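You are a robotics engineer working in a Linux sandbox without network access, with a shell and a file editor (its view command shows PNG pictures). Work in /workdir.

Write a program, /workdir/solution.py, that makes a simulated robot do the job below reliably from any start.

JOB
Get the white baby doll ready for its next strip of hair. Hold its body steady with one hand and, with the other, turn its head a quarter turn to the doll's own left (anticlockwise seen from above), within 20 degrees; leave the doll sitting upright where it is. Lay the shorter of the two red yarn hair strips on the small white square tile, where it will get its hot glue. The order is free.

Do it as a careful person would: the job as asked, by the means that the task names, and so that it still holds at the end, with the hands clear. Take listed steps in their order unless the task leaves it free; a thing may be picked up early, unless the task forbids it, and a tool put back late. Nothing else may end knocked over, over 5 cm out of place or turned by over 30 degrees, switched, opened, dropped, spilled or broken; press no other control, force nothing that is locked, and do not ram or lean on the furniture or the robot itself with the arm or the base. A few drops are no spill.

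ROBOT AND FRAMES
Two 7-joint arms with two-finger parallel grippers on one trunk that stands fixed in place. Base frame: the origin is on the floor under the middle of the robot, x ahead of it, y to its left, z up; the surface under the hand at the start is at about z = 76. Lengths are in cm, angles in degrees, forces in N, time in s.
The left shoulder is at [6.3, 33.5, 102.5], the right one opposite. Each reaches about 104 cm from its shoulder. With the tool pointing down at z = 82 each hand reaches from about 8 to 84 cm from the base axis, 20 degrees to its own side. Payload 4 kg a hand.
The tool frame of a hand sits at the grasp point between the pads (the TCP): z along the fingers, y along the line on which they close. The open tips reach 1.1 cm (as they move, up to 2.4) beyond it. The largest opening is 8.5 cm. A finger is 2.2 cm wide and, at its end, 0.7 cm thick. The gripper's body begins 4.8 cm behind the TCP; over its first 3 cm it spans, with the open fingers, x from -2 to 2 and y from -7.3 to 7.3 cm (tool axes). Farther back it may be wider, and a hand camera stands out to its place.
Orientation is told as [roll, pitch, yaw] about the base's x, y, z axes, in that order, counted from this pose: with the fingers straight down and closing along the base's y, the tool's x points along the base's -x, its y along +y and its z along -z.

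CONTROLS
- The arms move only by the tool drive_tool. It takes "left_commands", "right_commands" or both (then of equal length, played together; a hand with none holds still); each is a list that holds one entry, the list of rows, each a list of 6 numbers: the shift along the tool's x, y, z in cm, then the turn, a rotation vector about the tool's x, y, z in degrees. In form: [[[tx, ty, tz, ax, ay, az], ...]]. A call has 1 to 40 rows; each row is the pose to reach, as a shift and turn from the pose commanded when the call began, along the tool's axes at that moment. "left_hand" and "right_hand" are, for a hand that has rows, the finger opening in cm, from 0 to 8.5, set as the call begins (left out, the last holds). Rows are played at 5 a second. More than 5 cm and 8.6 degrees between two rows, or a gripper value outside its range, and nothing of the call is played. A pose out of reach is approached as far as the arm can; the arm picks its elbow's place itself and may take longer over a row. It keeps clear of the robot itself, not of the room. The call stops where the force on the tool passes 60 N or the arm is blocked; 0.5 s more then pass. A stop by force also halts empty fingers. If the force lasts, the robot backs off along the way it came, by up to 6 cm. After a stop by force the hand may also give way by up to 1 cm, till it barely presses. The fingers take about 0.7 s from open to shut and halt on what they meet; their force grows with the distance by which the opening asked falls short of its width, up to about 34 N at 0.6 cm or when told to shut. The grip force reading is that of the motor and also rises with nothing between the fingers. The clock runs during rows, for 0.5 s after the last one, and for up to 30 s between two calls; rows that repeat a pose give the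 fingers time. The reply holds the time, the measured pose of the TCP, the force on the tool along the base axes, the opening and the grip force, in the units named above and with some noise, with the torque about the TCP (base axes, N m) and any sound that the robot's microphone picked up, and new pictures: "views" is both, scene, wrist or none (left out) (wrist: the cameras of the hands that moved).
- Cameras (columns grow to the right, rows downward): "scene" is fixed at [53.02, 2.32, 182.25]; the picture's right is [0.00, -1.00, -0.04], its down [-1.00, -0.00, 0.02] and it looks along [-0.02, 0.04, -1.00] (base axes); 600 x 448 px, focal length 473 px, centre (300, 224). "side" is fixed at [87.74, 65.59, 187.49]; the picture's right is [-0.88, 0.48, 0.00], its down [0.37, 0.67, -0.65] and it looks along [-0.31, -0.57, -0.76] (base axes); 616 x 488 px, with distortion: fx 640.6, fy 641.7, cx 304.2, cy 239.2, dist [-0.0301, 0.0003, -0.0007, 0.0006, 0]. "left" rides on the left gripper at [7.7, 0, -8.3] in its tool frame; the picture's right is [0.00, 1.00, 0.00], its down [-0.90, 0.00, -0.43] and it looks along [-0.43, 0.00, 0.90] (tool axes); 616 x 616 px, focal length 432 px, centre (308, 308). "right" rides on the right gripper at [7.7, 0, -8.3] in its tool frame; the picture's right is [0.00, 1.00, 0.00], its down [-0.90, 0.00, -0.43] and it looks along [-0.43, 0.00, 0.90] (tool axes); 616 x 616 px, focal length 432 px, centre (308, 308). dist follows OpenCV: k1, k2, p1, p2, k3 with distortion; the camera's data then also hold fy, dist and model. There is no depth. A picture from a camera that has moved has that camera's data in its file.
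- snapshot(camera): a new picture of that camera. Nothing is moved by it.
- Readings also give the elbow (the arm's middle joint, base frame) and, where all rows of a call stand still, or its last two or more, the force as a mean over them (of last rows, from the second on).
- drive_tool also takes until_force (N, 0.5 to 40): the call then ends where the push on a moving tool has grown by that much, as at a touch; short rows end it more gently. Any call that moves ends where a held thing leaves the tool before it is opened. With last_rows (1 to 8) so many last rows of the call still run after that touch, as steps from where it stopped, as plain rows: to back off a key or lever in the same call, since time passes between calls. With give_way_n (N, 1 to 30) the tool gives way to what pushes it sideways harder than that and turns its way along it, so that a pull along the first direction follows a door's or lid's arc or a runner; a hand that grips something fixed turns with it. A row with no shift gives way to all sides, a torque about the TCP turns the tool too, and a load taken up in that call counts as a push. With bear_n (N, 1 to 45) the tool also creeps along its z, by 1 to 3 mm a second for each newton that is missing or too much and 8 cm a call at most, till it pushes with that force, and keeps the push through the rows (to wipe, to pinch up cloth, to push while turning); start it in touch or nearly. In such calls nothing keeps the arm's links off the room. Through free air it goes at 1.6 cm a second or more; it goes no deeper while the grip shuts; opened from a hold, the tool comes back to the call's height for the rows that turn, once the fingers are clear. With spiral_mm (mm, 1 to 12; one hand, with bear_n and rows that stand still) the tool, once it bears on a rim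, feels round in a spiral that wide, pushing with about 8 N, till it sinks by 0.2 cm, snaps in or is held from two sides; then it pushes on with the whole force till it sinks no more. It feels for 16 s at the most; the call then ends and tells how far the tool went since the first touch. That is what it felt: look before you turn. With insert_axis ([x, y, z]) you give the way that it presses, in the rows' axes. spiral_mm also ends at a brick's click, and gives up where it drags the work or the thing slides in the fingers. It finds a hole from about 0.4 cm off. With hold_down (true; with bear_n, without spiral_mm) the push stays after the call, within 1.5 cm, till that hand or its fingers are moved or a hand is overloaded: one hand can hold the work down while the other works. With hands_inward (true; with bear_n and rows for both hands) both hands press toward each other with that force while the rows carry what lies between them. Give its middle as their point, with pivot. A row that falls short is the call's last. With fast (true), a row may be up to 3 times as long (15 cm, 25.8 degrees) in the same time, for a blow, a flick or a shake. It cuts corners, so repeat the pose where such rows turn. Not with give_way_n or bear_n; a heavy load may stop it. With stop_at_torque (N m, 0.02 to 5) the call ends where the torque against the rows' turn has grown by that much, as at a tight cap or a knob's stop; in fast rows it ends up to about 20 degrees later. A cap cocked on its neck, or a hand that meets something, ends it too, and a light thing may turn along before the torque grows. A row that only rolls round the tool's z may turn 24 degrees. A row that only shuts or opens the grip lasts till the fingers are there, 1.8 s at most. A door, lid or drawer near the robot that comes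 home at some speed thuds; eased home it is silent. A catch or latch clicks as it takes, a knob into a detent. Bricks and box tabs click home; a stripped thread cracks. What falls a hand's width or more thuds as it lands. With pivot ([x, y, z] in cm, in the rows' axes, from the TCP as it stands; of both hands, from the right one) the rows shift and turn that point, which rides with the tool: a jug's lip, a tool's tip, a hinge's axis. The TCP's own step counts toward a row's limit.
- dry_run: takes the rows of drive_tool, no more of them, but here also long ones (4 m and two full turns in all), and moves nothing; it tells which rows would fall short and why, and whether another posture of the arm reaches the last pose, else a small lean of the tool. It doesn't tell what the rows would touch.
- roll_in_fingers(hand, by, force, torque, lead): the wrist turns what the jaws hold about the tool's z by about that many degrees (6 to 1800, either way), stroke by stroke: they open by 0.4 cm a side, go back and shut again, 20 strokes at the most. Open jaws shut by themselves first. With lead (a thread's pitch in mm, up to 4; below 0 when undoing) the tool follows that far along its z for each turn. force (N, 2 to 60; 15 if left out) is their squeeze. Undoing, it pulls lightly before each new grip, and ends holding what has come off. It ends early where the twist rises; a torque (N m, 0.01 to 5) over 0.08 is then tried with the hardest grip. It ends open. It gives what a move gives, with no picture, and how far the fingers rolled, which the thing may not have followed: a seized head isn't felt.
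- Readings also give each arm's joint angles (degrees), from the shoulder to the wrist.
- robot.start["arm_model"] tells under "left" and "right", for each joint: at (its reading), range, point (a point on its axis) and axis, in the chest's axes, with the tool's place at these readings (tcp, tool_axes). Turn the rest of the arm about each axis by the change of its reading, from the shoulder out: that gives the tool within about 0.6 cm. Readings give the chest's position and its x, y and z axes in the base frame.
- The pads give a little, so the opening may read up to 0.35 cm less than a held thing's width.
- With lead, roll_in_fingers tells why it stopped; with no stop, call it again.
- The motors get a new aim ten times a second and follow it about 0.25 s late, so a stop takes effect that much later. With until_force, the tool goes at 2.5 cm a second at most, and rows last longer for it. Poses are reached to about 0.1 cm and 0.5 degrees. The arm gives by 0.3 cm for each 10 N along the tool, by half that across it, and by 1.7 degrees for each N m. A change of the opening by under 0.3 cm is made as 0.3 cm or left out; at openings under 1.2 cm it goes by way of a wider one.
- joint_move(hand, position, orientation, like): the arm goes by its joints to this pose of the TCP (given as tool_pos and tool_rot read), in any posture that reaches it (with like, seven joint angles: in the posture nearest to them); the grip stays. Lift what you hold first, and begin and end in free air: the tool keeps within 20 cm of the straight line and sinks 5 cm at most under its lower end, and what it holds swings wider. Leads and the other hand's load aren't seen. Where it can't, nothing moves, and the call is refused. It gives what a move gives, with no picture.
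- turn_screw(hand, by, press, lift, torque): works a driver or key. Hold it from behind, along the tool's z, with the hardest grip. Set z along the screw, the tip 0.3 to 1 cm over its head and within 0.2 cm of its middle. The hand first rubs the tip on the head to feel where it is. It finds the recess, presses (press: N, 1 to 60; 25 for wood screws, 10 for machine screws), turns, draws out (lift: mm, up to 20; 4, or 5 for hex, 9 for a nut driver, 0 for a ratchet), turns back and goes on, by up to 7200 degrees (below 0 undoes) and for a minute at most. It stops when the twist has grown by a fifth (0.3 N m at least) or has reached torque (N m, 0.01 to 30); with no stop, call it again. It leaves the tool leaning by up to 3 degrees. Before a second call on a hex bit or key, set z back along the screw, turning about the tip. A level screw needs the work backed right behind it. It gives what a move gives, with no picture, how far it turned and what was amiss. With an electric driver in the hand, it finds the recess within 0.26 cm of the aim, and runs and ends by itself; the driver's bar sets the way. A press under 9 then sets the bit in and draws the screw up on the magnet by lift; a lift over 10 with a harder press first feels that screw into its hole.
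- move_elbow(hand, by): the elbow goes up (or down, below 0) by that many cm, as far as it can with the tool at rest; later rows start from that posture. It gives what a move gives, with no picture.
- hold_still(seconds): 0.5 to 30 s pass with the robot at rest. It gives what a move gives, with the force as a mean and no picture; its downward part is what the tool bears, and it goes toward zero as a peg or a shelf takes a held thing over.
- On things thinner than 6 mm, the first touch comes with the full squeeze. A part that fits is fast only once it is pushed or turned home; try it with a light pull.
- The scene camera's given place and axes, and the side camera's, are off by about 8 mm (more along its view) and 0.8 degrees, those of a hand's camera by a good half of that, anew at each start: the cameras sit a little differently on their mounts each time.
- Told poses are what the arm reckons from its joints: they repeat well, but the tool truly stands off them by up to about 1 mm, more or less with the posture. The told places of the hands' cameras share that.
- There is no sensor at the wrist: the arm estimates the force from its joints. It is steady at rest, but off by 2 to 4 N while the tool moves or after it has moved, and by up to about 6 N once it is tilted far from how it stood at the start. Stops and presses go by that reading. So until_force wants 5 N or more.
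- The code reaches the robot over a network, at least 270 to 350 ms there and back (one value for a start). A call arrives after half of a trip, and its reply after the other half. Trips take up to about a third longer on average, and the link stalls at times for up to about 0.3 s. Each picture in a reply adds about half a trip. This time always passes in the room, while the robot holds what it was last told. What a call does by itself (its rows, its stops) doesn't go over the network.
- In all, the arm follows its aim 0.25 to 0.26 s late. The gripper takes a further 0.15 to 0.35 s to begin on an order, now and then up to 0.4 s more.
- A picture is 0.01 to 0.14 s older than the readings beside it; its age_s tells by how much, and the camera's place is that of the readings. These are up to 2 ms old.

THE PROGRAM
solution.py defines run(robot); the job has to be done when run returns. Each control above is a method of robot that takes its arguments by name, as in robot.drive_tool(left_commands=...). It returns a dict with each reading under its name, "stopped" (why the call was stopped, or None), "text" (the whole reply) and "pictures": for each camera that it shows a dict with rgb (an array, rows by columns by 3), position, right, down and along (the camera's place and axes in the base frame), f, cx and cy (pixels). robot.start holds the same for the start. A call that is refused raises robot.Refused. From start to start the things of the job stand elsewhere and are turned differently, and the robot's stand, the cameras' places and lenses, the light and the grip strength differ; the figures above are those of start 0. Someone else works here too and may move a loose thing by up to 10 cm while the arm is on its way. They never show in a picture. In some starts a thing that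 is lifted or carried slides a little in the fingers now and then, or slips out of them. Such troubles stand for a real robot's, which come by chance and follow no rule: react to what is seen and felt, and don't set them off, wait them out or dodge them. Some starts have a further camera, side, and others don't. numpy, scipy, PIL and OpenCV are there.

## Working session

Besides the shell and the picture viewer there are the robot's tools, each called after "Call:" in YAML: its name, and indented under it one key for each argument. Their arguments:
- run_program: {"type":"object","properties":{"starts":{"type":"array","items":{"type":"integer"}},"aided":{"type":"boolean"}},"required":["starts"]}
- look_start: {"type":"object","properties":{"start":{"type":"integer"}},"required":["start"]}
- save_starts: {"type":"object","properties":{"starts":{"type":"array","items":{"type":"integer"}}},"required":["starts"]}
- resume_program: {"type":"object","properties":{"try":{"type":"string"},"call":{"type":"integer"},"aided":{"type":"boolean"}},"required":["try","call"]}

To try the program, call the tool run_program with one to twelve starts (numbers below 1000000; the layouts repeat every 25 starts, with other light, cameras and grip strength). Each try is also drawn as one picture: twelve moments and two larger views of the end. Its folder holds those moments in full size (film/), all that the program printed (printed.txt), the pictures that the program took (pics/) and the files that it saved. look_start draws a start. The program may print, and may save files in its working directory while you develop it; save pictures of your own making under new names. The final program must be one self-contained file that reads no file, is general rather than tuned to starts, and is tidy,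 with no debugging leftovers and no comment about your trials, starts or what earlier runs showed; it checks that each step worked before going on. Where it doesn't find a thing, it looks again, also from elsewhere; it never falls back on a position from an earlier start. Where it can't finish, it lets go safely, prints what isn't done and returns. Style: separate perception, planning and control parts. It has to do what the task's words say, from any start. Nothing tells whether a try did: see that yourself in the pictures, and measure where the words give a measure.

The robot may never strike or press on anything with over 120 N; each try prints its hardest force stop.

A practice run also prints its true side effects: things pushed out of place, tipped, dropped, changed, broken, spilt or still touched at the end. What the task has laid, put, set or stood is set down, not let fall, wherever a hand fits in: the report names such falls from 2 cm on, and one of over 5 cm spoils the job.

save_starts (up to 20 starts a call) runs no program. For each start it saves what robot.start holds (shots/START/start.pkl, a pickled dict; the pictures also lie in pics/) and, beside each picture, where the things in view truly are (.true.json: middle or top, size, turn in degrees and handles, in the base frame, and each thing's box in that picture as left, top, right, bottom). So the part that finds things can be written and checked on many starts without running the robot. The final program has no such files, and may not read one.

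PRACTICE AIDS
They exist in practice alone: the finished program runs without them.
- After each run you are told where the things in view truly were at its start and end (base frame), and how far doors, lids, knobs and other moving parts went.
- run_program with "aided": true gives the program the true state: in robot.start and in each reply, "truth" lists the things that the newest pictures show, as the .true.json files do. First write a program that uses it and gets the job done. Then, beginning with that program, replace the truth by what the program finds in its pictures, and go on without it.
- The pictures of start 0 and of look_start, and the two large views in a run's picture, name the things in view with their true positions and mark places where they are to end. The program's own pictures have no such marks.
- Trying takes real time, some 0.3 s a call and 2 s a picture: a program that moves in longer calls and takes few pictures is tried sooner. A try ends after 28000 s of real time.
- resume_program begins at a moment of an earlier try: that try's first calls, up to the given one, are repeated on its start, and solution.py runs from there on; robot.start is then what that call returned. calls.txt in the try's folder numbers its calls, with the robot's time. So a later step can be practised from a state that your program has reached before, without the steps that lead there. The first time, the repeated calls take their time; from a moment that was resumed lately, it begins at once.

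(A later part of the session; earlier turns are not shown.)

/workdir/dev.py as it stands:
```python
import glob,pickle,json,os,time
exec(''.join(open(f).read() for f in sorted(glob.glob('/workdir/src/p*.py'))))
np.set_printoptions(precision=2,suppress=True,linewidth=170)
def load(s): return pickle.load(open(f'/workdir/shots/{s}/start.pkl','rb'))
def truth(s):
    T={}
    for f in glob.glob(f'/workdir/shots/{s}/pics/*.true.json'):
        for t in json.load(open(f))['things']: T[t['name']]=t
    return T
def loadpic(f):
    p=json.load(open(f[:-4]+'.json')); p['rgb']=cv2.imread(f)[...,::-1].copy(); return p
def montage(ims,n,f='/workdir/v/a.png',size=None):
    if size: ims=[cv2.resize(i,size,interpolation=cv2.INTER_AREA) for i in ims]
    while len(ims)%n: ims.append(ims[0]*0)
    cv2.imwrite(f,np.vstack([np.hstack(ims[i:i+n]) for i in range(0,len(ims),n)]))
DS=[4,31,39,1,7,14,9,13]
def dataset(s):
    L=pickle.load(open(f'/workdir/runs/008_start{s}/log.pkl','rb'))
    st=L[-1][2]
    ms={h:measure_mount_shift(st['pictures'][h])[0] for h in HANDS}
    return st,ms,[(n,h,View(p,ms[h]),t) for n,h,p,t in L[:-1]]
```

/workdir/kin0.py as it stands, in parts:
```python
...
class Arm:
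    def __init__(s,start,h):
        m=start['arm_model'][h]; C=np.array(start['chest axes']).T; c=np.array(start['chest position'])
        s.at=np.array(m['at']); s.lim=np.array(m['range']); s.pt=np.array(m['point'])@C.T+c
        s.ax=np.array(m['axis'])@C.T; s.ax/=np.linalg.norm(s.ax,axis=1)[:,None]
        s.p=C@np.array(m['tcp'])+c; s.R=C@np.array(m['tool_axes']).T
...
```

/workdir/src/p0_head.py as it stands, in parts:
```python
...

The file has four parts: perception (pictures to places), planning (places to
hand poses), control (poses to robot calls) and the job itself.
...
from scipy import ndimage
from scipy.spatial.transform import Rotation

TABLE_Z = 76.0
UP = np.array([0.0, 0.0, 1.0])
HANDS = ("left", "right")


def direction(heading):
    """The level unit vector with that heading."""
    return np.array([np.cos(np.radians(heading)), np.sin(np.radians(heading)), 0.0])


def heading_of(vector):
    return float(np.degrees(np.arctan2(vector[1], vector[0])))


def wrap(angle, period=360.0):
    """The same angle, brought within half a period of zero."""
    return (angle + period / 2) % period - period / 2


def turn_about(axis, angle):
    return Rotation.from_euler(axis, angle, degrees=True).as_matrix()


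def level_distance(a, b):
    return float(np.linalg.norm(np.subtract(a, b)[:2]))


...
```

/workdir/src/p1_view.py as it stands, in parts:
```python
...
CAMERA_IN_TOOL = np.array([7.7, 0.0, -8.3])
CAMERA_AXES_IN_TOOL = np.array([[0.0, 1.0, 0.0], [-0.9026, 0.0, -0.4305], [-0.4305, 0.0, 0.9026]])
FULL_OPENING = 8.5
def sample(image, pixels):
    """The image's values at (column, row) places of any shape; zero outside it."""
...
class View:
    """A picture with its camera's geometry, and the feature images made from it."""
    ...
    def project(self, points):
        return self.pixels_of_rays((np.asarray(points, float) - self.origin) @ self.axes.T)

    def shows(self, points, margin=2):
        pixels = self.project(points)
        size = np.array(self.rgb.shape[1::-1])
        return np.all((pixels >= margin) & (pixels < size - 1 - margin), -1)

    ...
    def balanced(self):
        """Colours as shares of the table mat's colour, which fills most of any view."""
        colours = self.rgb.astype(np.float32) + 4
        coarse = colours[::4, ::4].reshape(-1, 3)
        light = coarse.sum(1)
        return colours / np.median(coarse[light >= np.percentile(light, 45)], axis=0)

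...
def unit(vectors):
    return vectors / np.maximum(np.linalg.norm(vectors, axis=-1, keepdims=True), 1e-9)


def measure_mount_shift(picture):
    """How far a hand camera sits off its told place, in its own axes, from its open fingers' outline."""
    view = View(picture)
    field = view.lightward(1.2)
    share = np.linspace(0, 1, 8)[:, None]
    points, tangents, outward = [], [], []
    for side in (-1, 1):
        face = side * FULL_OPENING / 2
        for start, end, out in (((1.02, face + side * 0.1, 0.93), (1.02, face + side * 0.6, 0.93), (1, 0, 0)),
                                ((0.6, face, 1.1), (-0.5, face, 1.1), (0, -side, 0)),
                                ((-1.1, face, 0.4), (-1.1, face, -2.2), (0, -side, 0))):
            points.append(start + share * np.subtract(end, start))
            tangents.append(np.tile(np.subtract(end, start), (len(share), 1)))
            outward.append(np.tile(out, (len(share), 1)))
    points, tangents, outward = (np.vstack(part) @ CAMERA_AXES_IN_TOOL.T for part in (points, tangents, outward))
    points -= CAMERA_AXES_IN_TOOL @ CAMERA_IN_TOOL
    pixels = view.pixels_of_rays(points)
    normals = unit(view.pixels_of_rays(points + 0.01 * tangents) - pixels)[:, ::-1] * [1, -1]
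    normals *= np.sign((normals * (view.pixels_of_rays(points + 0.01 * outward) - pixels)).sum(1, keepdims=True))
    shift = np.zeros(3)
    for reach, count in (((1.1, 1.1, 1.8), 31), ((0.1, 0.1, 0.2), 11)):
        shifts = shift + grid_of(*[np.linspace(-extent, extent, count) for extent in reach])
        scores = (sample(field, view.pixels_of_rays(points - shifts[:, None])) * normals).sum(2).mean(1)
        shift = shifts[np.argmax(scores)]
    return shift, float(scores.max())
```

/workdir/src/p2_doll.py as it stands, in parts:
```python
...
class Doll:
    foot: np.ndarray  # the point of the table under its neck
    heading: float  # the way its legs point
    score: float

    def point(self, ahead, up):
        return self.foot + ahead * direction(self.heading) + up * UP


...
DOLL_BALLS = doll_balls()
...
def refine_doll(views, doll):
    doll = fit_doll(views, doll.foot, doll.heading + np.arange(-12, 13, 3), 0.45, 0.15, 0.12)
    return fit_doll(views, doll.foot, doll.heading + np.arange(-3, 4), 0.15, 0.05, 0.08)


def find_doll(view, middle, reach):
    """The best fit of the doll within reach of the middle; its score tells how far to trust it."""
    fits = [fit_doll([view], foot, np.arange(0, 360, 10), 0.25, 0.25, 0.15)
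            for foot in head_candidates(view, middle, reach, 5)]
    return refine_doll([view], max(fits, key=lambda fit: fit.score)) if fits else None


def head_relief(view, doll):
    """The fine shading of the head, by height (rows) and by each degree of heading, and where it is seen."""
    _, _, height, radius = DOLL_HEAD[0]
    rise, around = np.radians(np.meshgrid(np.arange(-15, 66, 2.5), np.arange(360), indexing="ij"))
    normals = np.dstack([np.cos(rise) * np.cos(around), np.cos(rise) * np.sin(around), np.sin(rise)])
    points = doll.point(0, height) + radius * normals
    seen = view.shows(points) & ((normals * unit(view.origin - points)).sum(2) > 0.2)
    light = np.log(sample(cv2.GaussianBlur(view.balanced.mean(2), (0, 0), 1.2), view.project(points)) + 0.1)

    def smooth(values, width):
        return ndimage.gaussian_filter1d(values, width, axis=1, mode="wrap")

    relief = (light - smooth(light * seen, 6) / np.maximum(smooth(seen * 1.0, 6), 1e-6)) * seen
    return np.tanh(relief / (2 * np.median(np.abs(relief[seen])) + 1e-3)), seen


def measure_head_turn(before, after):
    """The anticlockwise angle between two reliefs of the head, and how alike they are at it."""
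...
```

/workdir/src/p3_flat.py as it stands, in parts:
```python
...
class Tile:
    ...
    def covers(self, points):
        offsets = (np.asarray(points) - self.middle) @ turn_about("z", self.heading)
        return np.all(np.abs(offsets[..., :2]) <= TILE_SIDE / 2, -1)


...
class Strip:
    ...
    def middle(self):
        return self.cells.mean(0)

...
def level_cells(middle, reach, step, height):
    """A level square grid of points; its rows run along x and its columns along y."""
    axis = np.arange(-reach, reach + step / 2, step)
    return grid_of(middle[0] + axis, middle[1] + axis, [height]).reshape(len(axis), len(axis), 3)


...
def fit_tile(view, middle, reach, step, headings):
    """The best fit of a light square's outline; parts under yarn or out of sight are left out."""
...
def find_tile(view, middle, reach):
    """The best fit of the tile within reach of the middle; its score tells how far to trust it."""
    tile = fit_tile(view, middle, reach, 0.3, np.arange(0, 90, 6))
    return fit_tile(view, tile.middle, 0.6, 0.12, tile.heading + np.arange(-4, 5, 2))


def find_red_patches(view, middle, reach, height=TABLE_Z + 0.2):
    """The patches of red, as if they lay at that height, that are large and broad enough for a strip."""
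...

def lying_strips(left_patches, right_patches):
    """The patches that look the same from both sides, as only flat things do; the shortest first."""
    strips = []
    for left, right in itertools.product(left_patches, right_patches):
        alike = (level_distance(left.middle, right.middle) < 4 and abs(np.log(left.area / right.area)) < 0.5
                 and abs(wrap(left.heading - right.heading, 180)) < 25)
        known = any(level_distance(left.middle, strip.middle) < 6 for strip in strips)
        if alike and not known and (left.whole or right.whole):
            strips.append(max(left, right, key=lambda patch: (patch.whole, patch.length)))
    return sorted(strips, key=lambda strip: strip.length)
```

```bash
cd /workdir; python3 - <<'E'
s=open('src/p2_doll.py').read()
s=s[:s.index('def head_relief')]
s=s.replace('''    foot: np.ndarray  # the point of the table under its neck''','''    middle: np.ndarray  # the point of the table under its neck''')
s=s.replace('self.foot','self.middle').replace('doll.foot','doll.middle')
s=s.replace('''    """The best fit of the doll within reach of the middle; its score tells how far to trust it."""
''','''    """The doll, if the view shows it sitting upright within reach of the middle."""
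''').replace('''    return refine_doll([view], max(fits, key=lambda fit: fit.score)) if fits else None
''','''    doll = refine_doll([view], max(fits, key=lambda fit: fit.score)) if fits else None
    return doll if doll and doll.score >= 0.3 else None
''')
s+='''def measure_head_turn(view, doll):
    """How far the head is turned to the doll's left, by where its left ear shows; None if it doesn't.

    At the ear's height the head is smooth but for the ear's rim.
    """
    facing = heading_of(view.origin - doll.middle)
    headings = facing + np.arange(-40, 41)
    rays = np.array([direction(heading) for heading in headings])
    band = doll.middle + 2.7 * rays + np.arange(8.9, 9.9, 0.05)[:, None, None] * UP
    shade = np.log(sample(view.balanced.mean(2), view.project(band)) + 0.1)
    slopes = ndimage.gaussian_filter(shade, (1.5, 1.0), order=(0, 1), mode="nearest")
    slopes -= ndimage.gaussian_filter1d(slopes, 6, axis=1, mode="nearest")
    roughness = np.sqrt(ndimage.gaussian_filter1d((slopes ** 2).mean(0), 4, mode="nearest"))
    peak = 8 + int(np.argmax(roughness[8:-8]))
    NOTE("ear", headings[peak], roughness[peak], np.percentile(roughness, 30))
    if not view.shows(band).all() or roughness[peak] < 3 * np.percentile(roughness, 30):
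        return None
    return float(wrap(headings[peak] - 90 - doll.heading))
'''
open('src/p2_doll.py','w').write(s)
s=open('src/p3_flat.py').read()
s=s.replace('''    """The best fit of the tile within reach of the middle; its score tells how far to trust it."""''','''    """The tile, if the view shows it within reach of the middle."""''')
s=s.replace('''    return fit_tile(view, tile.middle, 0.6, 0.12, tile.heading + np.arange(-4, 5, 2))
''','''    tile = fit_tile(view, tile.middle, 0.6, 0.12, tile.heading + np.arange(-4, 5, 2))
    NOTE("tile", tile)
    return tile if tile.score >= 0.56 else None
''')
s=s.replace('''def lying_strips(''','''def find_strip(view, middle, reach):
    """The red patch nearest to the middle, if there is one within reach."""
    patches = [patch for patch in find_red_patches(view, middle, reach + 10)
               if level_distance(patch.middle, middle) <= reach]
    return min(patches, key=lambda patch: level_distance(patch.middle, middle), default=None)


def lies_as_before(view, strip):
    """Whether what a close view shows of red nearby still matches the strip, part of which is hidden."""
    cells = level_cells(strip.middle, 8, 0.3, strip.middle[2]).reshape(-1, 3)
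    red = cells[sample(view.redness, view.project(cells)) > 0.5]
    if len(red) * 0.3 ** 2 < 0.15 * strip.area:
        return False
    NOTE("as before", len(red) * 0.09, np.mean(KDTree(strip.cells).query(red)[0] < 0.8))
    return np.mean(KDTree(strip.cells).query(red)[0] < 0.8) > 0.85


def lying_strips(''')
open('src/p3_flat.py','w').write(s)
s=open('src/p0_head.py').read()
s=s.replace('from scipy.spatial.transform','from scipy.spatial import KDTree\nfrom scipy.spatial.transform')
s=s.replace('HANDS = ("left", "right")','HANDS = ("left", "right")\nSIDE = {"left": 1, "right": -1}')
open('src/p0_head.py','w').write(s)
E
cat > src/p4_plan.py <<'E'


# =============================================================================
# Planning
# =============================================================================

SAFE_Z = TABLE_Z + 17.0  # a hand at this height passes over the doll
WRIST_IN_TOOL = np.array([0.0, 0.0, -31.0])
ARM_SPAN = (28.0, 72.0)  # how near to and how far from its shoulder a wrist gets
TIP_IN_TOOL = np.array([-1.1, 0.0, 2.3])  # the lowest corner of the shut fingers of a leaning hand
HAND_BALLS = np.array([(0, 0, 0.5, 2.0), (0, 0, -3.5, 3.5), (0, 2, -6.5, 3.3), (0, -2, -6.5, 3.3), (-2, 0, -10, 4.5),
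                       (8.4, 0, -10, 3.8), (0, 0, -16, 5.0), (0, 0, -24, 5.0)])


@dataclass(frozen=True)
class Pose:
    position: np.ndarray
    axes: np.ndarray  # the tool's x, y and z as columns

    def point(self, in_tool):
        return self.position + np.asarray(in_tool) @ self.axes.T

    def shifted(self, shift):
        return Pose(self.position + shift, self.axes)

    def at_height(self, z):
        return self.shifted((z - self.position[2]) * UP)

    def turned(self, pivot, angle):
        """This pose turned about the upright line through the pivot."""
        turn = turn_about("z", angle)
        return Pose(pivot + turn @ (self.position - pivot), turn @ self.axes)

    def row_to(self, other):
        """The shift and the turn that lead to the other pose, along this one's axes."""
        turn = Rotation.from_matrix(self.axes.T @ other.axes).as_rotvec(degrees=True)
        return np.concatenate([(other.position - self.position) @ self.axes, turn])


def axes_of(swing, camera):
    """Tool axes: fingers down with the camera toward that heading, then swung by a level rotation vector."""
    return Rotation.from_rotvec(swing, degrees=True).as_matrix() @ turn_about("z", camera) @ np.diag([1.0, -1.0, -1.0])


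def attitude(toward, lean, camera=None):
    """Tool axes whose fingers lean toward a heading; the camera rides on that side unless told otherwise."""
    return axes_of(lean * direction(toward - 90), toward if camera is None else camera)


def swing_and_camera(hand, axes):
    """The inverse of axes_of, with the camera's heading counted so as not to cross the wrist's stop."""
    swing = unit(np.cross(-UP, axes[:, 2])) * np.degrees(np.arccos(np.clip(-axes[2, 2], -1, 1)))
    camera = heading_of(Rotation.from_rotvec(-swing, degrees=True).apply(axes[:, 0]))
    inward = -45 * SIDE[hand]
    return swing, inward + wrap(camera - inward)


def steps_between(hand, start, end, step, turn):
    """Evenly spaced poses from the start (left out) to the end."""
    (swing, camera), (end_swing, end_camera) = (swing_and_camera(hand, pose.axes) for pose in (start, end))
    angle = np.linalg.norm(end_swing - swing) + abs(end_camera - camera)
    count = int(np.ceil(max(np.linalg.norm(end.position - start.position) / step, angle / turn, 1)))
    return [Pose(start.position + share * (end.position - start.position),
                 axes_of(swing + share * (end_swing - swing), camera + share * (end_camera - camera)))
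            for share in np.arange(1, count + 1) / count]


def other_hand(hand):
    return HANDS[1 - HANDS.index(hand)]


def clearance(poses, doll, hang=0.0):
    """The least gap between the doll and a hand at those poses, with a strip of that length hanging from it."""
    body = doll.middle + DOLL_BALLS[:, :3] @ turn_about("z", doll.heading).T
    centres = np.array([np.vstack([pose.point(HAND_BALLS[:, :3]), pose.point(TIP_IN_TOOL) - 0.6 * hang * UP])
                        for pose in poses])
    radii = np.append(HAND_BALLS[:, 3], 0.45 * hang)
    return float((np.linalg.norm(centres[:, :, None] - body, axis=3) - radii[:, None] - DOLL_BALLS[:, 3]).min())


@dataclass(frozen=True)
class DollPlan:
    """One hand takes the hips from behind; the other watches from above, then takes the head."""
    holder: str
    turner: str
    lean: float  # of the turning hand, where it can't reach straight down
    toward: float

    def behind(self, doll, distance, up, lean=63):
        return Pose(doll.point(-distance, up), attitude(doll.heading, lean))

    def on_head(self, doll, turn=0.0):
        """The fingers take the head between its ears and its face."""
        pose = Pose(doll.point(0, 11.3), attitude(self.toward - 45, self.lean, doll.heading - 45))
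        return pose.turned(doll.middle, turn)

    def over_head(self, doll, turn=0.0):
        pose = self.on_head(doll, turn)
        return pose.shifted(-8.5 * pose.axes[:, 2])


@dataclass(frozen=True)
class Pinch:
    """A pinch near one end of the strip, so that it hangs straight and can be trailed out flat again."""
    hand: str
    strip: Strip
    place: np.ndarray
    toward: float
    lean: float

    @property
    def hang(self):
        return float(np.linalg.norm(self.strip.cells - self.place, axis=1).max())

    def pose(self, tip, turn=0.0):
        axes = attitude(self.toward + turn, self.lean)
        return Pose(tip - axes @ TIP_IN_TOOL, axes)

    def over_strip(self, height):
        return self.pose(self.place + (TABLE_Z + height - self.place[2]) * UP)

    def lifted(self):
        """Up and back over the strip's middle, so that it is peeled off the table and hangs just clear."""
        return self.over_strip(self.hang + 1.5).shifted(self.strip.middle - self.place)

    def laying(self, tile, turn):
        """The way over the tile: the free end lands first and the rest is drawn out behind it."""
        reach = turn_about("z", turn) @ (self.place - self.strip.middle)
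        end = tile.middle + reach + LAY_OVERSHOOT * unit(reach)
        way = [(1.15, self.hang + 1.0), (1.1, 0.85 * self.hang), (0.6, 0.5 * self.hang), (0.2, 1.0), (0.0, 0.5)]
        return [self.pose(end - back * self.hang * unit(reach) + up * UP, turn) for back, up in way]


LAY_OVERSHOOT = 0.0


class Planner:
    """Chooses hands and poses that the arms reach and that keep clear of the doll."""

    def __init__(self, start):
        chest = np.array(start["chest position"])
        self.shoulder = {hand: chest + np.array(start["arm_model"][hand]["point"][1]) @ np.array(start["chest axes"])
                         for hand in HANDS}

    def reaches(self, hand, poses):
        spans = [np.linalg.norm(pose.point(WRIST_IN_TOOL) - self.shoulder[hand]) for pose in poses]
        return ARM_SPAN[0] <= min(spans) and max(spans) <= ARM_SPAN[1]

    def bearing(self, hand, place):
        return heading_of(place - self.shoulder[hand])

    def nearer_first(self, place):
        return sorted(HANDS, key=lambda hand: level_distance(place, self.shoulder[hand]))

    @staticmethod
    def lookout(hand, swing=0.0, lean=52.0):
        """A pose high on the hand's own side that looks across the table; a hand also waits there."""
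        return Pose(np.array([56.0, 30.0 * SIDE[hand], TABLE_Z + 32]), attitude((swing - 30) * SIDE[hand], lean))

    def look_pose(self, hand, place):
        """A pose at the safe height whose camera has the place just above the middle of its picture."""
        for lean in range(20, 71, 10):
            axes = attitude(self.bearing(hand, place), lean)
            sight = axes @ CAMERA_AXES_IN_TOOL.T @ [0.0, -0.2, 1.0]
            camera = axes @ CAMERA_IN_TOOL
            pose = Pose(place + sight * (SAFE_Z + camera[2] - place[2]) / sight[2] - camera, axes)
            if self.reaches(hand, [pose]):
                return pose
        return self.lookout(hand)

    def plan_doll(self, doll):
        for lean, turner in itertools.product((0, 10, 20), self.nearer_first(doll.middle)):
            plan = DollPlan(other_hand(turner), turner, lean, self.bearing(turner, doll.middle))
            turning = [plan.over_head(doll, turn) for turn in (0, 90)] + [plan.on_head(doll, turn) for turn in (0, 90)]
            if self.reaches(turner, turning) and self.reaches(plan.holder, [plan.behind(doll, 1.8, 2.4)]):
                return plan
        raise Trouble("the doll is out of the two hands' reach")

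    def plan_pinch(self, strip, tile, doll):
        """The pinch that shuts most nearly along the strip, leans least and lets it be laid on the tile."""
        choices = itertools.product(self.nearer_first(strip.middle), (20, 30, 40), range(-90, 90, 15), (90, -90), (1, -1))
        for hand, lean, skew, across, end in sorted(choices, key=lambda choice: 2 * choice[1] + abs(choice[2])):
            toward = wrap(strip.heading + across + skew)
            place = strip.middle + end * 0.28 * strip.length * direction(strip.heading)
            pinch = Pinch(hand, strip, strip.cells[np.argmin(np.linalg.norm(strip.cells - place, axis=1))], toward, lean)
            poses = [pinch.over_strip(0), pinch.over_strip(HOVER), pinch.lifted()]
            if (abs(wrap(toward - self.bearing(hand, strip.middle))) <= 75 and self.reaches(hand, poses)
                    and clearance(poses, doll) >= 1.5 and self.plan_laying(pinch, tile, doll)):
                return pinch
        raise Trouble("no hand can take the strip where it lies")

    def plan_laying(self, pinch, tile, doll):
        """The way that lays the strip along a diagonal of the tile, or None."""
        turns = wrap(tile.heading + 45 - pinch.strip.heading + np.arange(0, 360, 90))
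        bearing = self.bearing(pinch.hand, tile.middle)
        for turn in sorted(turns, key=lambda turn: abs(wrap(pinch.toward + turn - bearing))):
            way = pinch.laying(tile, turn)
            if (abs(wrap(pinch.toward + turn - bearing)) <= 100 and self.reaches(pinch.hand, way)
                    and clearance(way, doll) >= 1.5 and clearance(way[:1], doll, pinch.hang) >= 0.5):
                return way
        return None

    def plan_carry(self, pinch, start, end, doll):
        """A low way between two poses, round the doll; over it only where there is no other."""
        halfway = steps_between(pinch.hand, start, end, 1e3, 1e3)[0]
        halfway = Pose((start.position + end.position) / 2, halfway.axes)
        aside = direction(heading_of(end.position - start.position) + 90)
        for offset in sorted(range(-24, 25, 4), key=abs):
            via = halfway.shifted(offset * aside)
            poses = steps_between(pinch.hand, start, via, 2, 8) + steps_between(pinch.hand, via, end, 2, 8)
            needed = min(3.0, clearance([start, end], doll, pinch.hang) - 0.2)
            if self.reaches(pinch.hand, poses) and clearance(poses, doll, pinch.hang) >= needed:
                return [via, end]
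        return [start.at_height(SAFE_Z + pinch.hang), end.at_height(SAFE_Z + pinch.hang), end]


HOVER = 4.0
E
cat > src/p5_control.py <<'E'


# =============================================================================
# Control
# =============================================================================

class Rig:
    """The robot's hands and cameras, in terms of poses and views."""

    def __init__(self, robot):
        self.robot = robot
        self.readings = dict(robot.start)
        self.mount_shift = {hand: measure_mount_shift(robot.start["pictures"][hand]) for hand in HANDS}
        self.start_views = [View(picture, self.mount_shift.get(camera))
                            for camera, picture in robot.start["pictures"].items()]
        self.fixed_cameras = [camera for camera in robot.start["pictures"] if camera not in HANDS]

    def pose(self, hand):
        turn = Rotation.from_euler("xyz", self.readings[f"{hand}_tool_rot"], degrees=True).as_matrix()
        return Pose(np.array(self.readings[f"{hand}_tool_pos"], float), turn @ np.diag([-1.0, 1.0, -1.0]))

    def gap(self, hand):
        return self.readings[f"{hand}_finger_gap"]

    def look(self, camera):
        reply = self.robot.snapshot(camera=camera)
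        self.readings.update(reply)
        return View(reply["pictures"][camera], self.mount_shift.get(camera))

    def play(self, hand, rows, opening=None, **options):
        """One call of drive_tool; tells why it stopped early, if it did."""
        options[f"{hand}_commands"] = [np.asarray(rows, float).tolist()]
        if opening is not None:
            options[f"{hand}_hand"] = opening
        self.readings.update(self.robot.drive_tool(**options))
        NOTE("play", hand, len(rows), opening, self.readings)
        return self.readings["stopped"]

    def is_at(self, hand, pose):
        error = self.pose(hand).row_to(pose)
        return np.linalg.norm(error[:3]) < 1.2 and np.linalg.norm(error[3:]) < 4

    def move(self, hand, *poses, step=4.0, turn=8.0, **options):
        """Go through the poses in straight lines."""
        way = [self.pose(hand)]
        for pose in poses:
            way += steps_between(hand, way[-1], pose, step, turn)
        for first in range(1, len(way), 40):
            part = way[first:first + 40]
            stopped = self.play(hand, [self.pose(hand).row_to(pose) for pose in part], **options)
            if stopped or not self.is_at(hand, part[-1]):
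                raise Trouble(f"the {hand} hand did not get where it was going ({stopped or 'out of reach'})")

    def travel(self, hand, pose):
        """Take an empty hand to a pose at or above the safe height, in another posture if need be."""
        if self.pose(hand).position[2] < SAFE_Z - 0.5:
            self.rise(hand)
        try:
            if not self.is_at(hand, pose):
                self.move(hand, pose)
        except Trouble:
            self.change_posture(hand, pose)

    def rise(self, hand):
        """Draw a hand back along its fingers, then up to the safe height."""
        pose = self.pose(hand)
        pose = pose.shifted(-7 * pose.axes[:, 2])
        self.move(hand, pose, pose.at_height(max(SAFE_Z, pose.position[2])), step=2.5)

    def change_posture(self, hand, pose):
        high = SAFE_Z + 8
        self.move(hand, self.pose(hand).at_height(max(high, self.pose(hand).position[2])))
        above = pose.at_height(max(high, pose.position[2]))
        angles = Rotation.from_matrix(pose.axes @ np.diag([-1.0, 1.0, -1.0])).as_euler("xyz", degrees=True)
        self.readings.update(self.robot.joint_move(hand=hand, position=above.position.tolist(),
                                                   orientation=angles.tolist()))
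        self.move(hand, pose)

    def set_fingers(self, hand, opening, **options):
        self.play(hand, np.zeros((6, 6)), opening, **options)

    def grasp(self, hand, width):
        """Shut gently on a thing of about that width and check that it is between the fingers."""
        self.set_fingers(hand, width + 1.1)
        self.set_fingers(hand, 0.0)
        self.check_holds(hand, width)

    def check_holds(self, hand, width):
        if abs(self.gap(hand) - width) > 0.6:
            raise Trouble(f"the {hand} hand's fingers stand at {self.gap(hand):.1f} cm instead of {width} cm")

    def lower_to_touch(self, hand, depth):
        """Go down slowly till the fingers touch, by that depth at most; tells whether they did."""
        down = -UP @ self.pose(hand).axes
        rows = [[*(down * drop), 0, 0, 0] for drop in np.arange(0.2, min(depth, 7.8) + 0.2, 0.2)]
        return self.play(hand, rows, until_force=6) is not None
E
cat > src/p6_job.py <<'E'


# =============================================================================
# The job
# =============================================================================

WORK_MIDDLE = np.array([62.0, 0.0, TABLE_Z])
WORK_REACH = 45.0
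NEARBY = 14.0  # how far around its last place a thing is sought first
LOOKOUTS = ((0, 52), (-25, 25), (20, 58), (-60, 10), (30, 25))  # swing and lean
HIP_WIDTH = 5.4
HEAD_WIDTH = 5.6
QUARTER_TURN = 90.0
TRIES = 4


class Job:
    def __init__(self, robot):
        self.rig = Rig(robot)
        self.planner = Planner(robot.start)
        self.doll = self.best_find(find_doll, self.rig.start_views)
        self.tile = self.best_find(find_tile, self.rig.start_views)
        self.strip = None
        self.full_area = None  # of the strip when it lies open
        self.head_turn = 0.0

    # --- Looking ---

    @staticmethod
    def best_find(find, views):
        finds = [find(view, WORK_MIDDLE, WORK_REACH) for view in views]
        return max(filter(None, finds), key=lambda found: found.score, default=None)

    def park(self, *hands):
        for hand in hands:
            self.rig.travel(hand, self.planner.lookout(hand))

    def lookout_views(self):
        """Pairs of views, the left hand's and the right hand's, from one lookout after another."""
        for swing, lean in LOOKOUTS:
            for hand in HANDS:
                self.rig.travel(hand, self.planner.lookout(hand, swing, lean))
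            yield [self.rig.look(hand) for hand in HANDS]

    def search(self, find, name):
        for views in self.lookout_views():
            found = self.best_find(find, views + [self.rig.look(camera) for camera in self.rig.fixed_cameras])
            if found:
                return found
        raise Trouble(f"the {name} is nowhere to be seen")

    def search_shorter_strip(self):
        patches = {hand: [] for hand in HANDS}
        for views in self.lookout_views():
            for hand, view in zip(HANDS, views):
                patches[hand] += find_red_patches(view, WORK_MIDDLE + [15, 0, 0], WORK_REACH + 10)
            strips = lying_strips(patches["left"], patches["right"])
            NOTE("strips", [(s.middle, s.length, s.area) for s in strips])
            if len(strips) >= 2:
                return strips[0]
        raise Trouble("two strips to choose from are nowhere to be seen")

    def look_closely(self, thing, find, search, hand=None):
        """Find a thing anew from right above it, following it if it has moved."""
        for _ in range(TRIES):
            thing = thing or search()
            looker = hand or self.planner.nearer_first(thing.middle)[0]
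            self.park(other_hand(looker))
            self.rig.travel(looker, self.planner.look_pose(looker, thing.middle))
            seen = find(self.rig.look(looker), thing.middle, NEARBY)
            NOTE("close", seen)
            if seen and level_distance(seen.middle, thing.middle) < 3:
                return seen
            thing = seen
        raise Trouble("a thing could not be made out from close by")

    def locate_doll(self):
        self.doll = self.look_closely(self.doll, find_doll, lambda: self.search(find_doll, "doll"))

    def locate_tile(self, hand=None):
        self.tile = self.look_closely(self.tile, find_tile, lambda: self.search(find_tile, "tile"), hand)

    def locate_strip(self):
        self.strip = self.look_closely(self.strip, find_strip, self.search_shorter_strip)
        self.full_area = max(self.full_area or 0.0, self.strip.area)

    # --- The head ---

    def confirm_doll(self, camera):
        """Check that the doll still sits where the hands are going."""
        seen, expected = find_doll(self.rig.look(camera), self.doll.middle, NEARBY), self.doll
        NOTE("doll", seen)
        if seen is None:
            raise Trouble("the doll is not seen sitting upright")
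        self.doll = seen
        if level_distance(seen.middle, expected.middle) > 1.0 or abs(wrap(seen.heading - expected.heading)) > 15:
            raise Trouble("the doll has moved")

    def hold_body(self, plan):
        rig = self.rig
        rig.travel(plan.holder, plan.behind(self.doll, 14, SAFE_Z + 2 - TABLE_Z, lean=45))
        rig.travel(plan.turner, plan.over_head(self.doll, self.head_turn))
        self.confirm_doll(plan.turner)
        rig.move(plan.holder, plan.behind(self.doll, 11, 10), plan.behind(self.doll, 8, 4.5), step=2.5)
        self.confirm_doll(plan.turner)
        rig.move(plan.holder, plan.behind(self.doll, 1.8, 2.4), step=0.5, until_force=12)
        self.confirm_doll(plan.turner)
        rig.grasp(plan.holder, HIP_WIDTH)

    def twist_head(self, plan):
        rig = self.rig
        self.confirm_doll(plan.turner)
        rig.move(plan.turner, plan.on_head(self.doll, self.head_turn), step=0.8)
        rig.grasp(plan.turner, HEAD_WIDTH)
        start = rig.pose(plan.turner)
        missing = QUARTER_TURN - self.head_turn
        angles = np.linspace(0, missing, int(abs(missing) / 4) + 2)[1:]
        stopped = rig.play(plan.turner, [start.row_to(start.turned(self.doll.middle, angle)) for angle in angles])
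        self.head_turn += Rotation.from_matrix(rig.pose(plan.turner).axes @ start.axes.T).as_rotvec(degrees=True)[2]
        rig.check_holds(plan.turner, HEAD_WIDTH)
        rig.check_holds(plan.holder, HIP_WIDTH)
        if stopped or abs(self.head_turn - QUARTER_TURN) > 8:
            raise Trouble("the head did not go all the way round")
        rig.set_fingers(plan.turner, FULL_OPENING)
        rig.move(plan.turner, plan.over_head(self.doll, self.head_turn), step=1.5)

    def check_head(self, plan):
        """Let go of the body, then see that the doll sits as before and where its ear has got to."""
        rig = self.rig
        rig.set_fingers(plan.holder, FULL_OPENING)
        rig.move(plan.holder, plan.behind(self.doll, 8, 4.5), step=1.5)
        self.confirm_doll(plan.turner)
        for swing in (0, 25, -25):
            rig.move(plan.holder, plan.behind(self.doll, 8, 4.5).turned(self.doll.middle, swing), step=1.5)
            seen_turn = measure_head_turn(rig.look(plan.holder), self.doll)
            NOTE("head turn", seen_turn, self.head_turn)
            if seen_turn is not None:
                break
        else:
            print("The ear is not to be seen; the head's turn is known from the wrist alone.")
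            return
        if abs(seen_turn - QUARTER_TURN) > 12:
            self.head_turn = seen_turn
            raise Trouble(f"the head stands at {seen_turn:.0f} degrees")

    def turn_head(self):
        self.locate_doll()
        plan = self.planner.plan_doll(self.doll)
        self.park(plan.turner)
        try:
            self.hold_body(plan)
            self.twist_head(plan)
            self.check_head(plan)
        finally:
            self.withdraw(plan.turner)
            self.withdraw(plan.holder)

    # --- The strip ---

    def holds_strip(self, hand):
        return 0.08 < self.rig.gap(hand) < 1.0

    def pick_strip(self, pinch):
        rig, hand = self.rig, pinch.hand
        self.park(other_hand(hand))
        hover = pinch.over_strip(HOVER)
        rig.move(hand, hover.shifted(-6 * hover.axes[:, 2]), hover, step=2.5)
        if not lies_as_before(rig.look(hand), self.strip):
            raise Trouble("the strip has moved")
        rig.set_fingers(hand, 2.2)
        rig.move(hand, pinch.over_strip(1.5), step=1.0)
        if not rig.lower_to_touch(hand, 2.5):
            raise Trouble("the fingers did not reach the strip")
        rig.play(hand, np.zeros((8, 6)), 0.0, bear_n=8)
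        rig.move(hand, pinch.lifted(), step=1.0, **{f"{hand}_hand": 0.0})
        if not self.holds_strip(hand):
            raise Trouble("the fingers missed the strip")

    def carry_to_tile(self, pinch):
        """Bring the strip to where its laying begins, and give the rest of that way."""
        rig, hand = self.rig, pinch.hand
        for _ in range(TRIES):
            way = self.planner.plan_laying(pinch, self.tile, self.doll)
            if way is None:
                raise Trouble("the tile is out of this hand's reach")
            rig.move(hand, *self.planner.plan_carry(pinch, rig.pose(hand), way[0], self.doll), step=2.0, turn=5.0)
            if not self.holds_strip(hand):
                raise Trouble("the strip has slipped from the fingers")
            expected = self.tile
            self.tile = find_tile(rig.look(hand), expected.middle, NEARBY)
            if self.tile and level_distance(self.tile.middle, expected.middle) < 0.7:
                return way[1:]
        raise Trouble("the tile does not stay in place")

    def strip_is_laid(self):
        offset = level_distance(self.strip.middle, self.tile.middle)
        NOTE("laid", self.strip.middle - self.tile.middle, self.strip.area / self.full_area, self.tile.covers(self.strip.cells).mean())
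        return offset < 2.0 and self.strip.area > 0.7 * self.full_area

    def lay_strip(self):
        self.locate_tile()
        self.locate_strip()
        pinch = self.planner.plan_pinch(self.strip, self.tile, self.doll)
        NOTE("pinch", pinch.hand, pinch.place, pinch.toward, pinch.lean, pinch.hang)
        try:
            self.pick_strip(pinch)
            self.rig.move(pinch.hand, *self.carry_to_tile(pinch), step=0.8)
            self.rig.set_fingers(pinch.hand, 2.5)
        finally:
            self.withdraw(pinch.hand)
        self.strip = replace(self.strip, cells=self.strip.cells + self.tile.middle - self.strip.middle)
        self.locate_strip()
        self.locate_tile()
        if not self.strip_is_laid():
            raise Trouble("the strip does not lie well on the tile")

    # --- Both ---

    def withdraw(self, hand):
        rig = self.rig
        if rig.gap(hand) < 1.0:
            rig.lower_to_touch(hand, rig.pose(hand).point(TIP_IN_TOOL)[2] - TABLE_Z - 1.0)
            rig.set_fingers(hand, 2.5)
        elif 3.0 < rig.gap(hand) < FULL_OPENING - 0.3:
            rig.set_fingers(hand, FULL_OPENING)
        if rig.pose(hand).position[2] < SAFE_Z - 0.5:
            rig.rise(hand)
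        if rig.gap(hand) < FULL_OPENING - 0.3:
            rig.set_fingers(hand, FULL_OPENING)

    def attempt(self, step, name):
        for _ in range(TRIES):
            try:
                step()
                return True
            except (Trouble, self.rig.robot.Refused) as trouble:
                print(f"{name}: {trouble}")
        return False


def run(robot):
    job = Job(robot)
    job.park(*HANDS)
    job.strip = job.search_shorter_strip()
    steps = ((job.turn_head, "Turning the head"), (job.lay_strip, "Laying the strip"))
    undone = [name for step, name in steps if not job.attempt(step, name)]
    job.park(*HANDS)
    print("Not done: " + "; ".join(undone) if undone else "Done.")
E
python3 - <<'E'
s=open('/workdir/src/p0_head.py').read()
s=s.replace('''def direction(heading):''','''class Trouble(Exception):
    """A step did not go as planned."""


def direction(heading):''')
open('/workdir/src/p0_head.py','w').write(s)
s=open('/workdir/src/p1_view.py').read()
s=s.replace('return shift, float(scores.max())','return shift')
open('/workdir/src/p1_view.py','w').write(s)
s=open('/workdir/dev.py').read()
s=s.replace('measure_mount_shift(st[\'pictures\'][h])[0]','measure_mount_shift(st[\'pictures\'][h])')
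s+='\ndef NOTE(*a): pass\n'
open('/workdir/dev.py','w').write(s)
E
cat > notes.py <<'E'


np.set_printoptions(precision=2, suppress=True, linewidth=200)
_LOG = open('notes.txt', 'w')
def NOTE(kind, *a):
    def f(x):
        if isinstance(x, Strip): return 'Strip(%s A%.0f L%.1f h%.0f %s)' % (x.middle[:2], x.area, x.length, x.heading, x.whole)
        if isinstance(x, (Doll, Tile)): return '%s(%s h%.0f s%.2f)' % (type(x).__name__, x.middle[:2], x.heading, x.score)
        if isinstance(x, (float, np.floating)): return '%.3g' % x
        return str(x)
    if kind == 'play':
        h, n, o, r = a
        a = (h, n, o, r[h + '_tool_pos'], 'q', np.round(r[h + '_joint angles']).astype(int), 'F', r[h + '_wrist_force'], 'gap', r[h + '_finger_gap'], r[h + '_grasp_force'], 't', r['clock'], r['stopped'])
    print(kind, *map(f, a), file=_LOG, flush=True)
E
cat > build.sh <<'E'
#!/bin/bash
# build.sh [extra files]: development build with notes; build.sh final: without
cd /workdir
if [ "$1" = final ]; then cat src/p*.py | grep -v '^ *NOTE(' > solution.py; else cat src/p*.py notes.py "$@" > solution.py; fi
python3 -m py_compile solution.py && wc -l solution.py
E
chmod +x build.sh; ./build.sh
```

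```text
1033 solution.py
```

Call:
run_program:
  starts: [0]

```text
start 0: the program ran to its end; ended at 168 s after 61 calls; force stops 0; side effects: none; picture: runs/009_start0/film.png
truly, at the start (base frame, cm): baby doll middle [58.8, -10.0, 79.5], turned -90.0 degrees; doll head middle [59.0, -10.0, 86.0], turned to -0.0 degrees (shut 0.0, open 90.0); yarn hair strip middle [80.3, 3.7, 76.1], its own corners [[79.2, 9.2, 76.1], [77.0, 0.7, 76.1], [83.5, 1.0, 76.1], [84.0, 6.7, 76.1]], 100% lying open; drip tile middle [45.0, 8.0, 76.3], turned -90.0 degrees; doll right arm middle [60.6, -13.5, 80.5], turned to -0.0 degrees (shut 0.0, open 60.0); doll left arm middle [60.6, -6.5, 80.5], turned to -0.0 degrees (shut 0.0, open 60.0); doll right leg middle [61.9, -12.5, 77.1], turned to -0.0 degrees (shut 0.0, open 80.0); doll left leg middle [61.9, -7.5, 77.1], turned to -0.0 degrees (shut 0.0, open 80.0)
truly, at the end (base frame, cm): baby doll middle [58.8, -10.0, 79.5], turned -90.0 degrees; doll head middle [59.0, -10.0, 86.0], turned to -0.0 degrees (shut 0.0, open 90.0); yarn hair strip middle [44.8, 8.1, 76.8], its own corners [[46.4, 13.1, 77.6], [40.5, 7.1, 76.7], [46.5, 4.3, 76.7], [49.3, 9.0, 77.0]], 100% lying open; drip tile middle [45.0, 8.0, 76.3], turned -90.0 degrees; doll right arm middle [60.6, -13.5, 80.5], turned to -0.0 degrees (shut 0.0, open 60.0); glue gun switch middle [72.2, 29.4, 79.5], slid to 0.8 (shut 0.0, open 0.8); loaded glue stick middle [68.3, 33.7, 77.7], slid to 0.0 (shut 0.0, open 11.0); moss bag middle [67.9, -31.0, 77.0]; glue gun trigger middle [71.3, 25.0, 77.7], turned to -0.0 degrees (shut 0.0, open 17.0); hot glue gun middle [72.9, 24.2, 77.7], turned -30.0 degrees; display base middle [60.0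, -43.5, 76.6], turned -90.0 degrees; silicone finger cap middle [68.0, 20.1, 76.7], turned -161.0 degrees; doll right leg middle [61.9, -12.5, 77.1], turned to -0.0 degrees (shut 0.0, open 80.0); doll left arm middle [60.6, -6.5, 80.5], turned to -0.0 degrees (shut 0.0, open 60.0); silicone finger cap middle [59.8, 10.8, 76.7], turned 161.0 degrees; silicone finger cap middle [65.0, 12.3, 76.7], turned -137.0 degrees
truly, parts that move: doll head turns from 0 (shut) to 90 (open) degrees: -0 at the start, -0 to -0 on the way, -0 at the end; doll right arm turns from 0 (shut) to 60 (open) degrees: -0 at the start, -0 to -0 on the way, -0 at the end; doll left arm turns from 0 (shut) to 60 (open) degrees: -0 at the start, -0 to -0 on the way, -0 at the end; doll right leg turns from 0 (shut) to 80 (open) degrees: -0 at the start, -0 to -0 on the way, -0 at the end; doll left leg turns from 0 (shut) to 80 (open) degrees: -0 at the start, -0 to -0 on the way, -0 at the end; glue gun switch slides from 0 (shut) to 8 (open) mm: 8 at the start, 8 to 8 on the way, 8 at the end; loaded glue stick slides from 0 (shut) to 110 (open) mm: 0 at the start, 0 to 0 on the way, 0 at the end; glue gun trigger turns from 0 (shut) to 17 (open) degrees: -0 at the start, -0 to -0 on the way, -0 at the end
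Turning the head: the left hand did not get where it was going (out of reach)
Turning the head: the left hand did not get where it was going (out of reach)
Turning the head: the left hand did not get where it was going (out of reach)
Turning the head: the left hand did not get where it was going (out of reach)
Not done: Turning the head
```

```bash
cd /workdir; wc -l src/*; cut -c1-220 runs/009_start0/notes.txt | sed -n '1,24p;44,200p'
```

```text
   52 src/p0_head.py
  133 src/p1_view.py
  141 src/p2_doll.py
  132 src/p3_flat.py
  217 src/p4_plan.py
   96 src/p5_control.py
  248 src/p6_job.py
 1019 total
tile Tile([44.84  8.46] h0 s0.88)
tile Tile([45.56  8.16] h0 s0.74)
tile Tile([45.02  8.04] h0 s0.92)
tile Tile([46.16  8.04] h0 s0.87)
play left 26 None [55.97, 29.86, 107.98] q [  5   5  25 119 -71  41 100] F [0.3, -5.6, 0.4] gap 8.53 0 t 13.8 None
play right 26 None [55.98, -30.02, 107.96] q [-53   8 -39 117 -64  33  94] F [-2.9, 0.6, -2.5] gap 8.53 0.1 t 19.9 None
strips [(array([80.87,  3.8 , 76.2 ]), 10.586322021851217, np.float64(52.12000000000001)), (array([108.74, -11.64,  76.2 ]), 19.202529229192336, np.float64(80.48000000000002))]
play right 6 None [53.02, -12.73, 93.09] q [ 31  22  10 106  -8  33   8] F [-0.5, 0.3, -0.2] gap 8.53 0 t 23.6 None
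close Doll([ 58.95 -10.15] h-3 s0.45)
play right 6 None [56.02, -30.02, 108.03] q [-54   8 -40 117 -64  33  94] F [-1.9, 1.1, -0.4] gap 8.53 0.1 t 27.4 None
play left 11 None [44.97, -9.31, 95.18] q [ 99 101 136 104 -93  92   2] F [3.7, -2.2, -0.1] gap 8.53 0 t 35 None
play right 17 None [58.91, -10.09, 95.78] q [ 31  41  15  64 -10  76 -65] F [-0.2, 0.9, -2.6] gap 8.53 0 t 39.6 None
doll Doll([ 58.85 -10.  ] h2 s0.51)
play left 7 None [46.89, -10.12, 88.99] q [  98  119  141  105 -100   87  -13] F [3.8, -3.6, -0.5] gap 8.53 0 t 43 None
play left 4 None [40.97, -10.15, 92.98] q [ 97 119 156 107 -97 101 -13] F [4.3, -4.1, 1.0] gap 8.53 0 t 44.6 None
play left 12 None [56.11, 29.94, 108.07] q [ 48  43 108 119 -91  96 107] F [1.9, -4.4, 0.6] gap 8.53 0.1 t 48.1 None
play right 12 None [52.37, -13.03, 92.97] q [ 19  22  -5 107   2  31   0] F [0.3, 1.3, -1.6] gap 8.53 0.1 t 51.4 None
close Doll([ 58.85 -10.05] h-1 s0.45)
play right 6 None [55.94, -29.83, 107.96] q [-55   8 -42 117 -64  32  94] F [-1.6, -1.0, -2.0] gap 8.53 0.1 t 56.1 None
play left 11 None [44.7, -9.81, 95.14] q [ 98 102 138 102 -93  94  -2] F [3.0, -2.2, -0.5] gap 8.53 0 t 59.4 None
play right 16 None [58.87, -10.13, 95.89] q [ 30  40  13  64  -9  76 -63] F [-0.1, 0.8, -1.1] gap 8.53 0 t 64.5 None
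doll Doll([ 58.85 -10.  ] h1 s0.49)
play left 7 None [46.83, -10.13, 88.96] q [  98  120  143  105 -101   88  -14] F [3.9, -5.8, 1.3] gap 8.53 0 t 67.1 None
play left 4 None [40.95, -10.09, 92.96] q [ 97 119 156 107 -97 101 -13] F [4.5, -5.0, -0.6] gap 8.53 0 t 68.7 None
play left 10 None [39.08, 11.99, 92.95] q [ 85  69 122 128 -74  98  82] F [1.3, -2.7, -0.6] gap 8.53 0 t 124 None
tile Tile([45.06  7.96] h0 s0.83)
close Tile([45.06  7.96] h0 s0.83)
play left 9 None [74.23, 6.53, 92.94] q [ 47  75 102  56 -94  91  32] F [-0.1, -1.3, -0.6] gap 8.53 0.1 t 128 None
close Strip([80.72  3.93] A54 L10.6 h72 True)
pinch left [81.67  6.8  76.2 ] -17.7 20 8.41
play left 6 None [81.86, 6.75, 82.43] q [ 36  83  96  36 -97  81  18] F [0.8, -0.9, -0.3] gap 8.53 0 t 130 None
as before 44 1
play left 6 2.2 [81.86, 6.75, 82.53] q [ 36  83  96  36 -97  81  18] F [1.0, -1.1, 0.2] gap 2.16 0.1 t 134 None
play left 3 None [81.95, 6.62, 79.98] q [  36   85   97   38 -100   79   20] F [1.5, -1.2, -1.0] gap 2.16 0 t 135 None
play left 13 None [81.97, 6.71, 78.8] q [ 36  86  96  38 -99  78  20] F [1.1, -0.7, 1.2] gap 2.16 0.1 t 138 stopped in row 10 (left hand): the force on the tool changed by as much as was asked; the commanded pose now lie
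play left 8 0 [82.24, 6.65, 78.78] q [ 36  86  96  38 -99  77  20] F [-0.6, 0.6, 8.6] gap 0.2 34 t 141 None
play left 11 None [81.0, 3.89, 87.76] q [ 35  79  98  29 -95  84  12] F [-0.3, -2.2, -1.9] gap 0.2 33.8 t 144 None
play left 22 None [40.4, 3.21, 88.49] q [ 89  74 111 121 -85  96  79] F [0.7, -0.8, -0.6] gap 0.2 34 t 150 None
tile Tile([44.92  8.  ] h0 s0.72)
play left 19 None [47.48, 9.83, 79.66] q [ 73  82  99 122 -99  95  93] F [-0.8, -2.5, 1.4] gap 0.2 34 t 155 None
play left 6 2.5 [47.46, 9.83, 79.67] q [ 73  82  99 122 -99  95  93] F [-0.7, -2.6, 1.4] gap 2.52 0.1 t 157 None
play left 6 None [45.74, 11.6, 93.04] q [ 76  65 111 117 -78  96  90] F [1.2, -2.0, -1.4] gap 2.52 0 t 160 None
play left 6 8.5 [45.73, 11.59, 93.03] q [ 76  65 111 117 -78  96  90] F [0.8, -1.7, -1.6] gap 8.53 0 t 162 None
play left 2 None [39.04, 11.89, 92.99] q [ 87  68 121 128 -73  95  81] F [1.9, -0.8, -1.1] gap 8.53 0 t 163 None
close Strip([45.21  7.79] A52 L10.0 h-140 True)
tile Tile([44.96  8.04] h0 s0.63)
close Tile([44.96  8.04] h0 s0.63)
laid [ 0.25 -0.25 -0.4 ] 0.964 0.861
play left 8 None [56.02, 29.92, 107.87] q [ 48  42 108 119 -90  95 107] F [1.3, -3.1, -0.1] gap 8.53 0.1 t 168 None
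```

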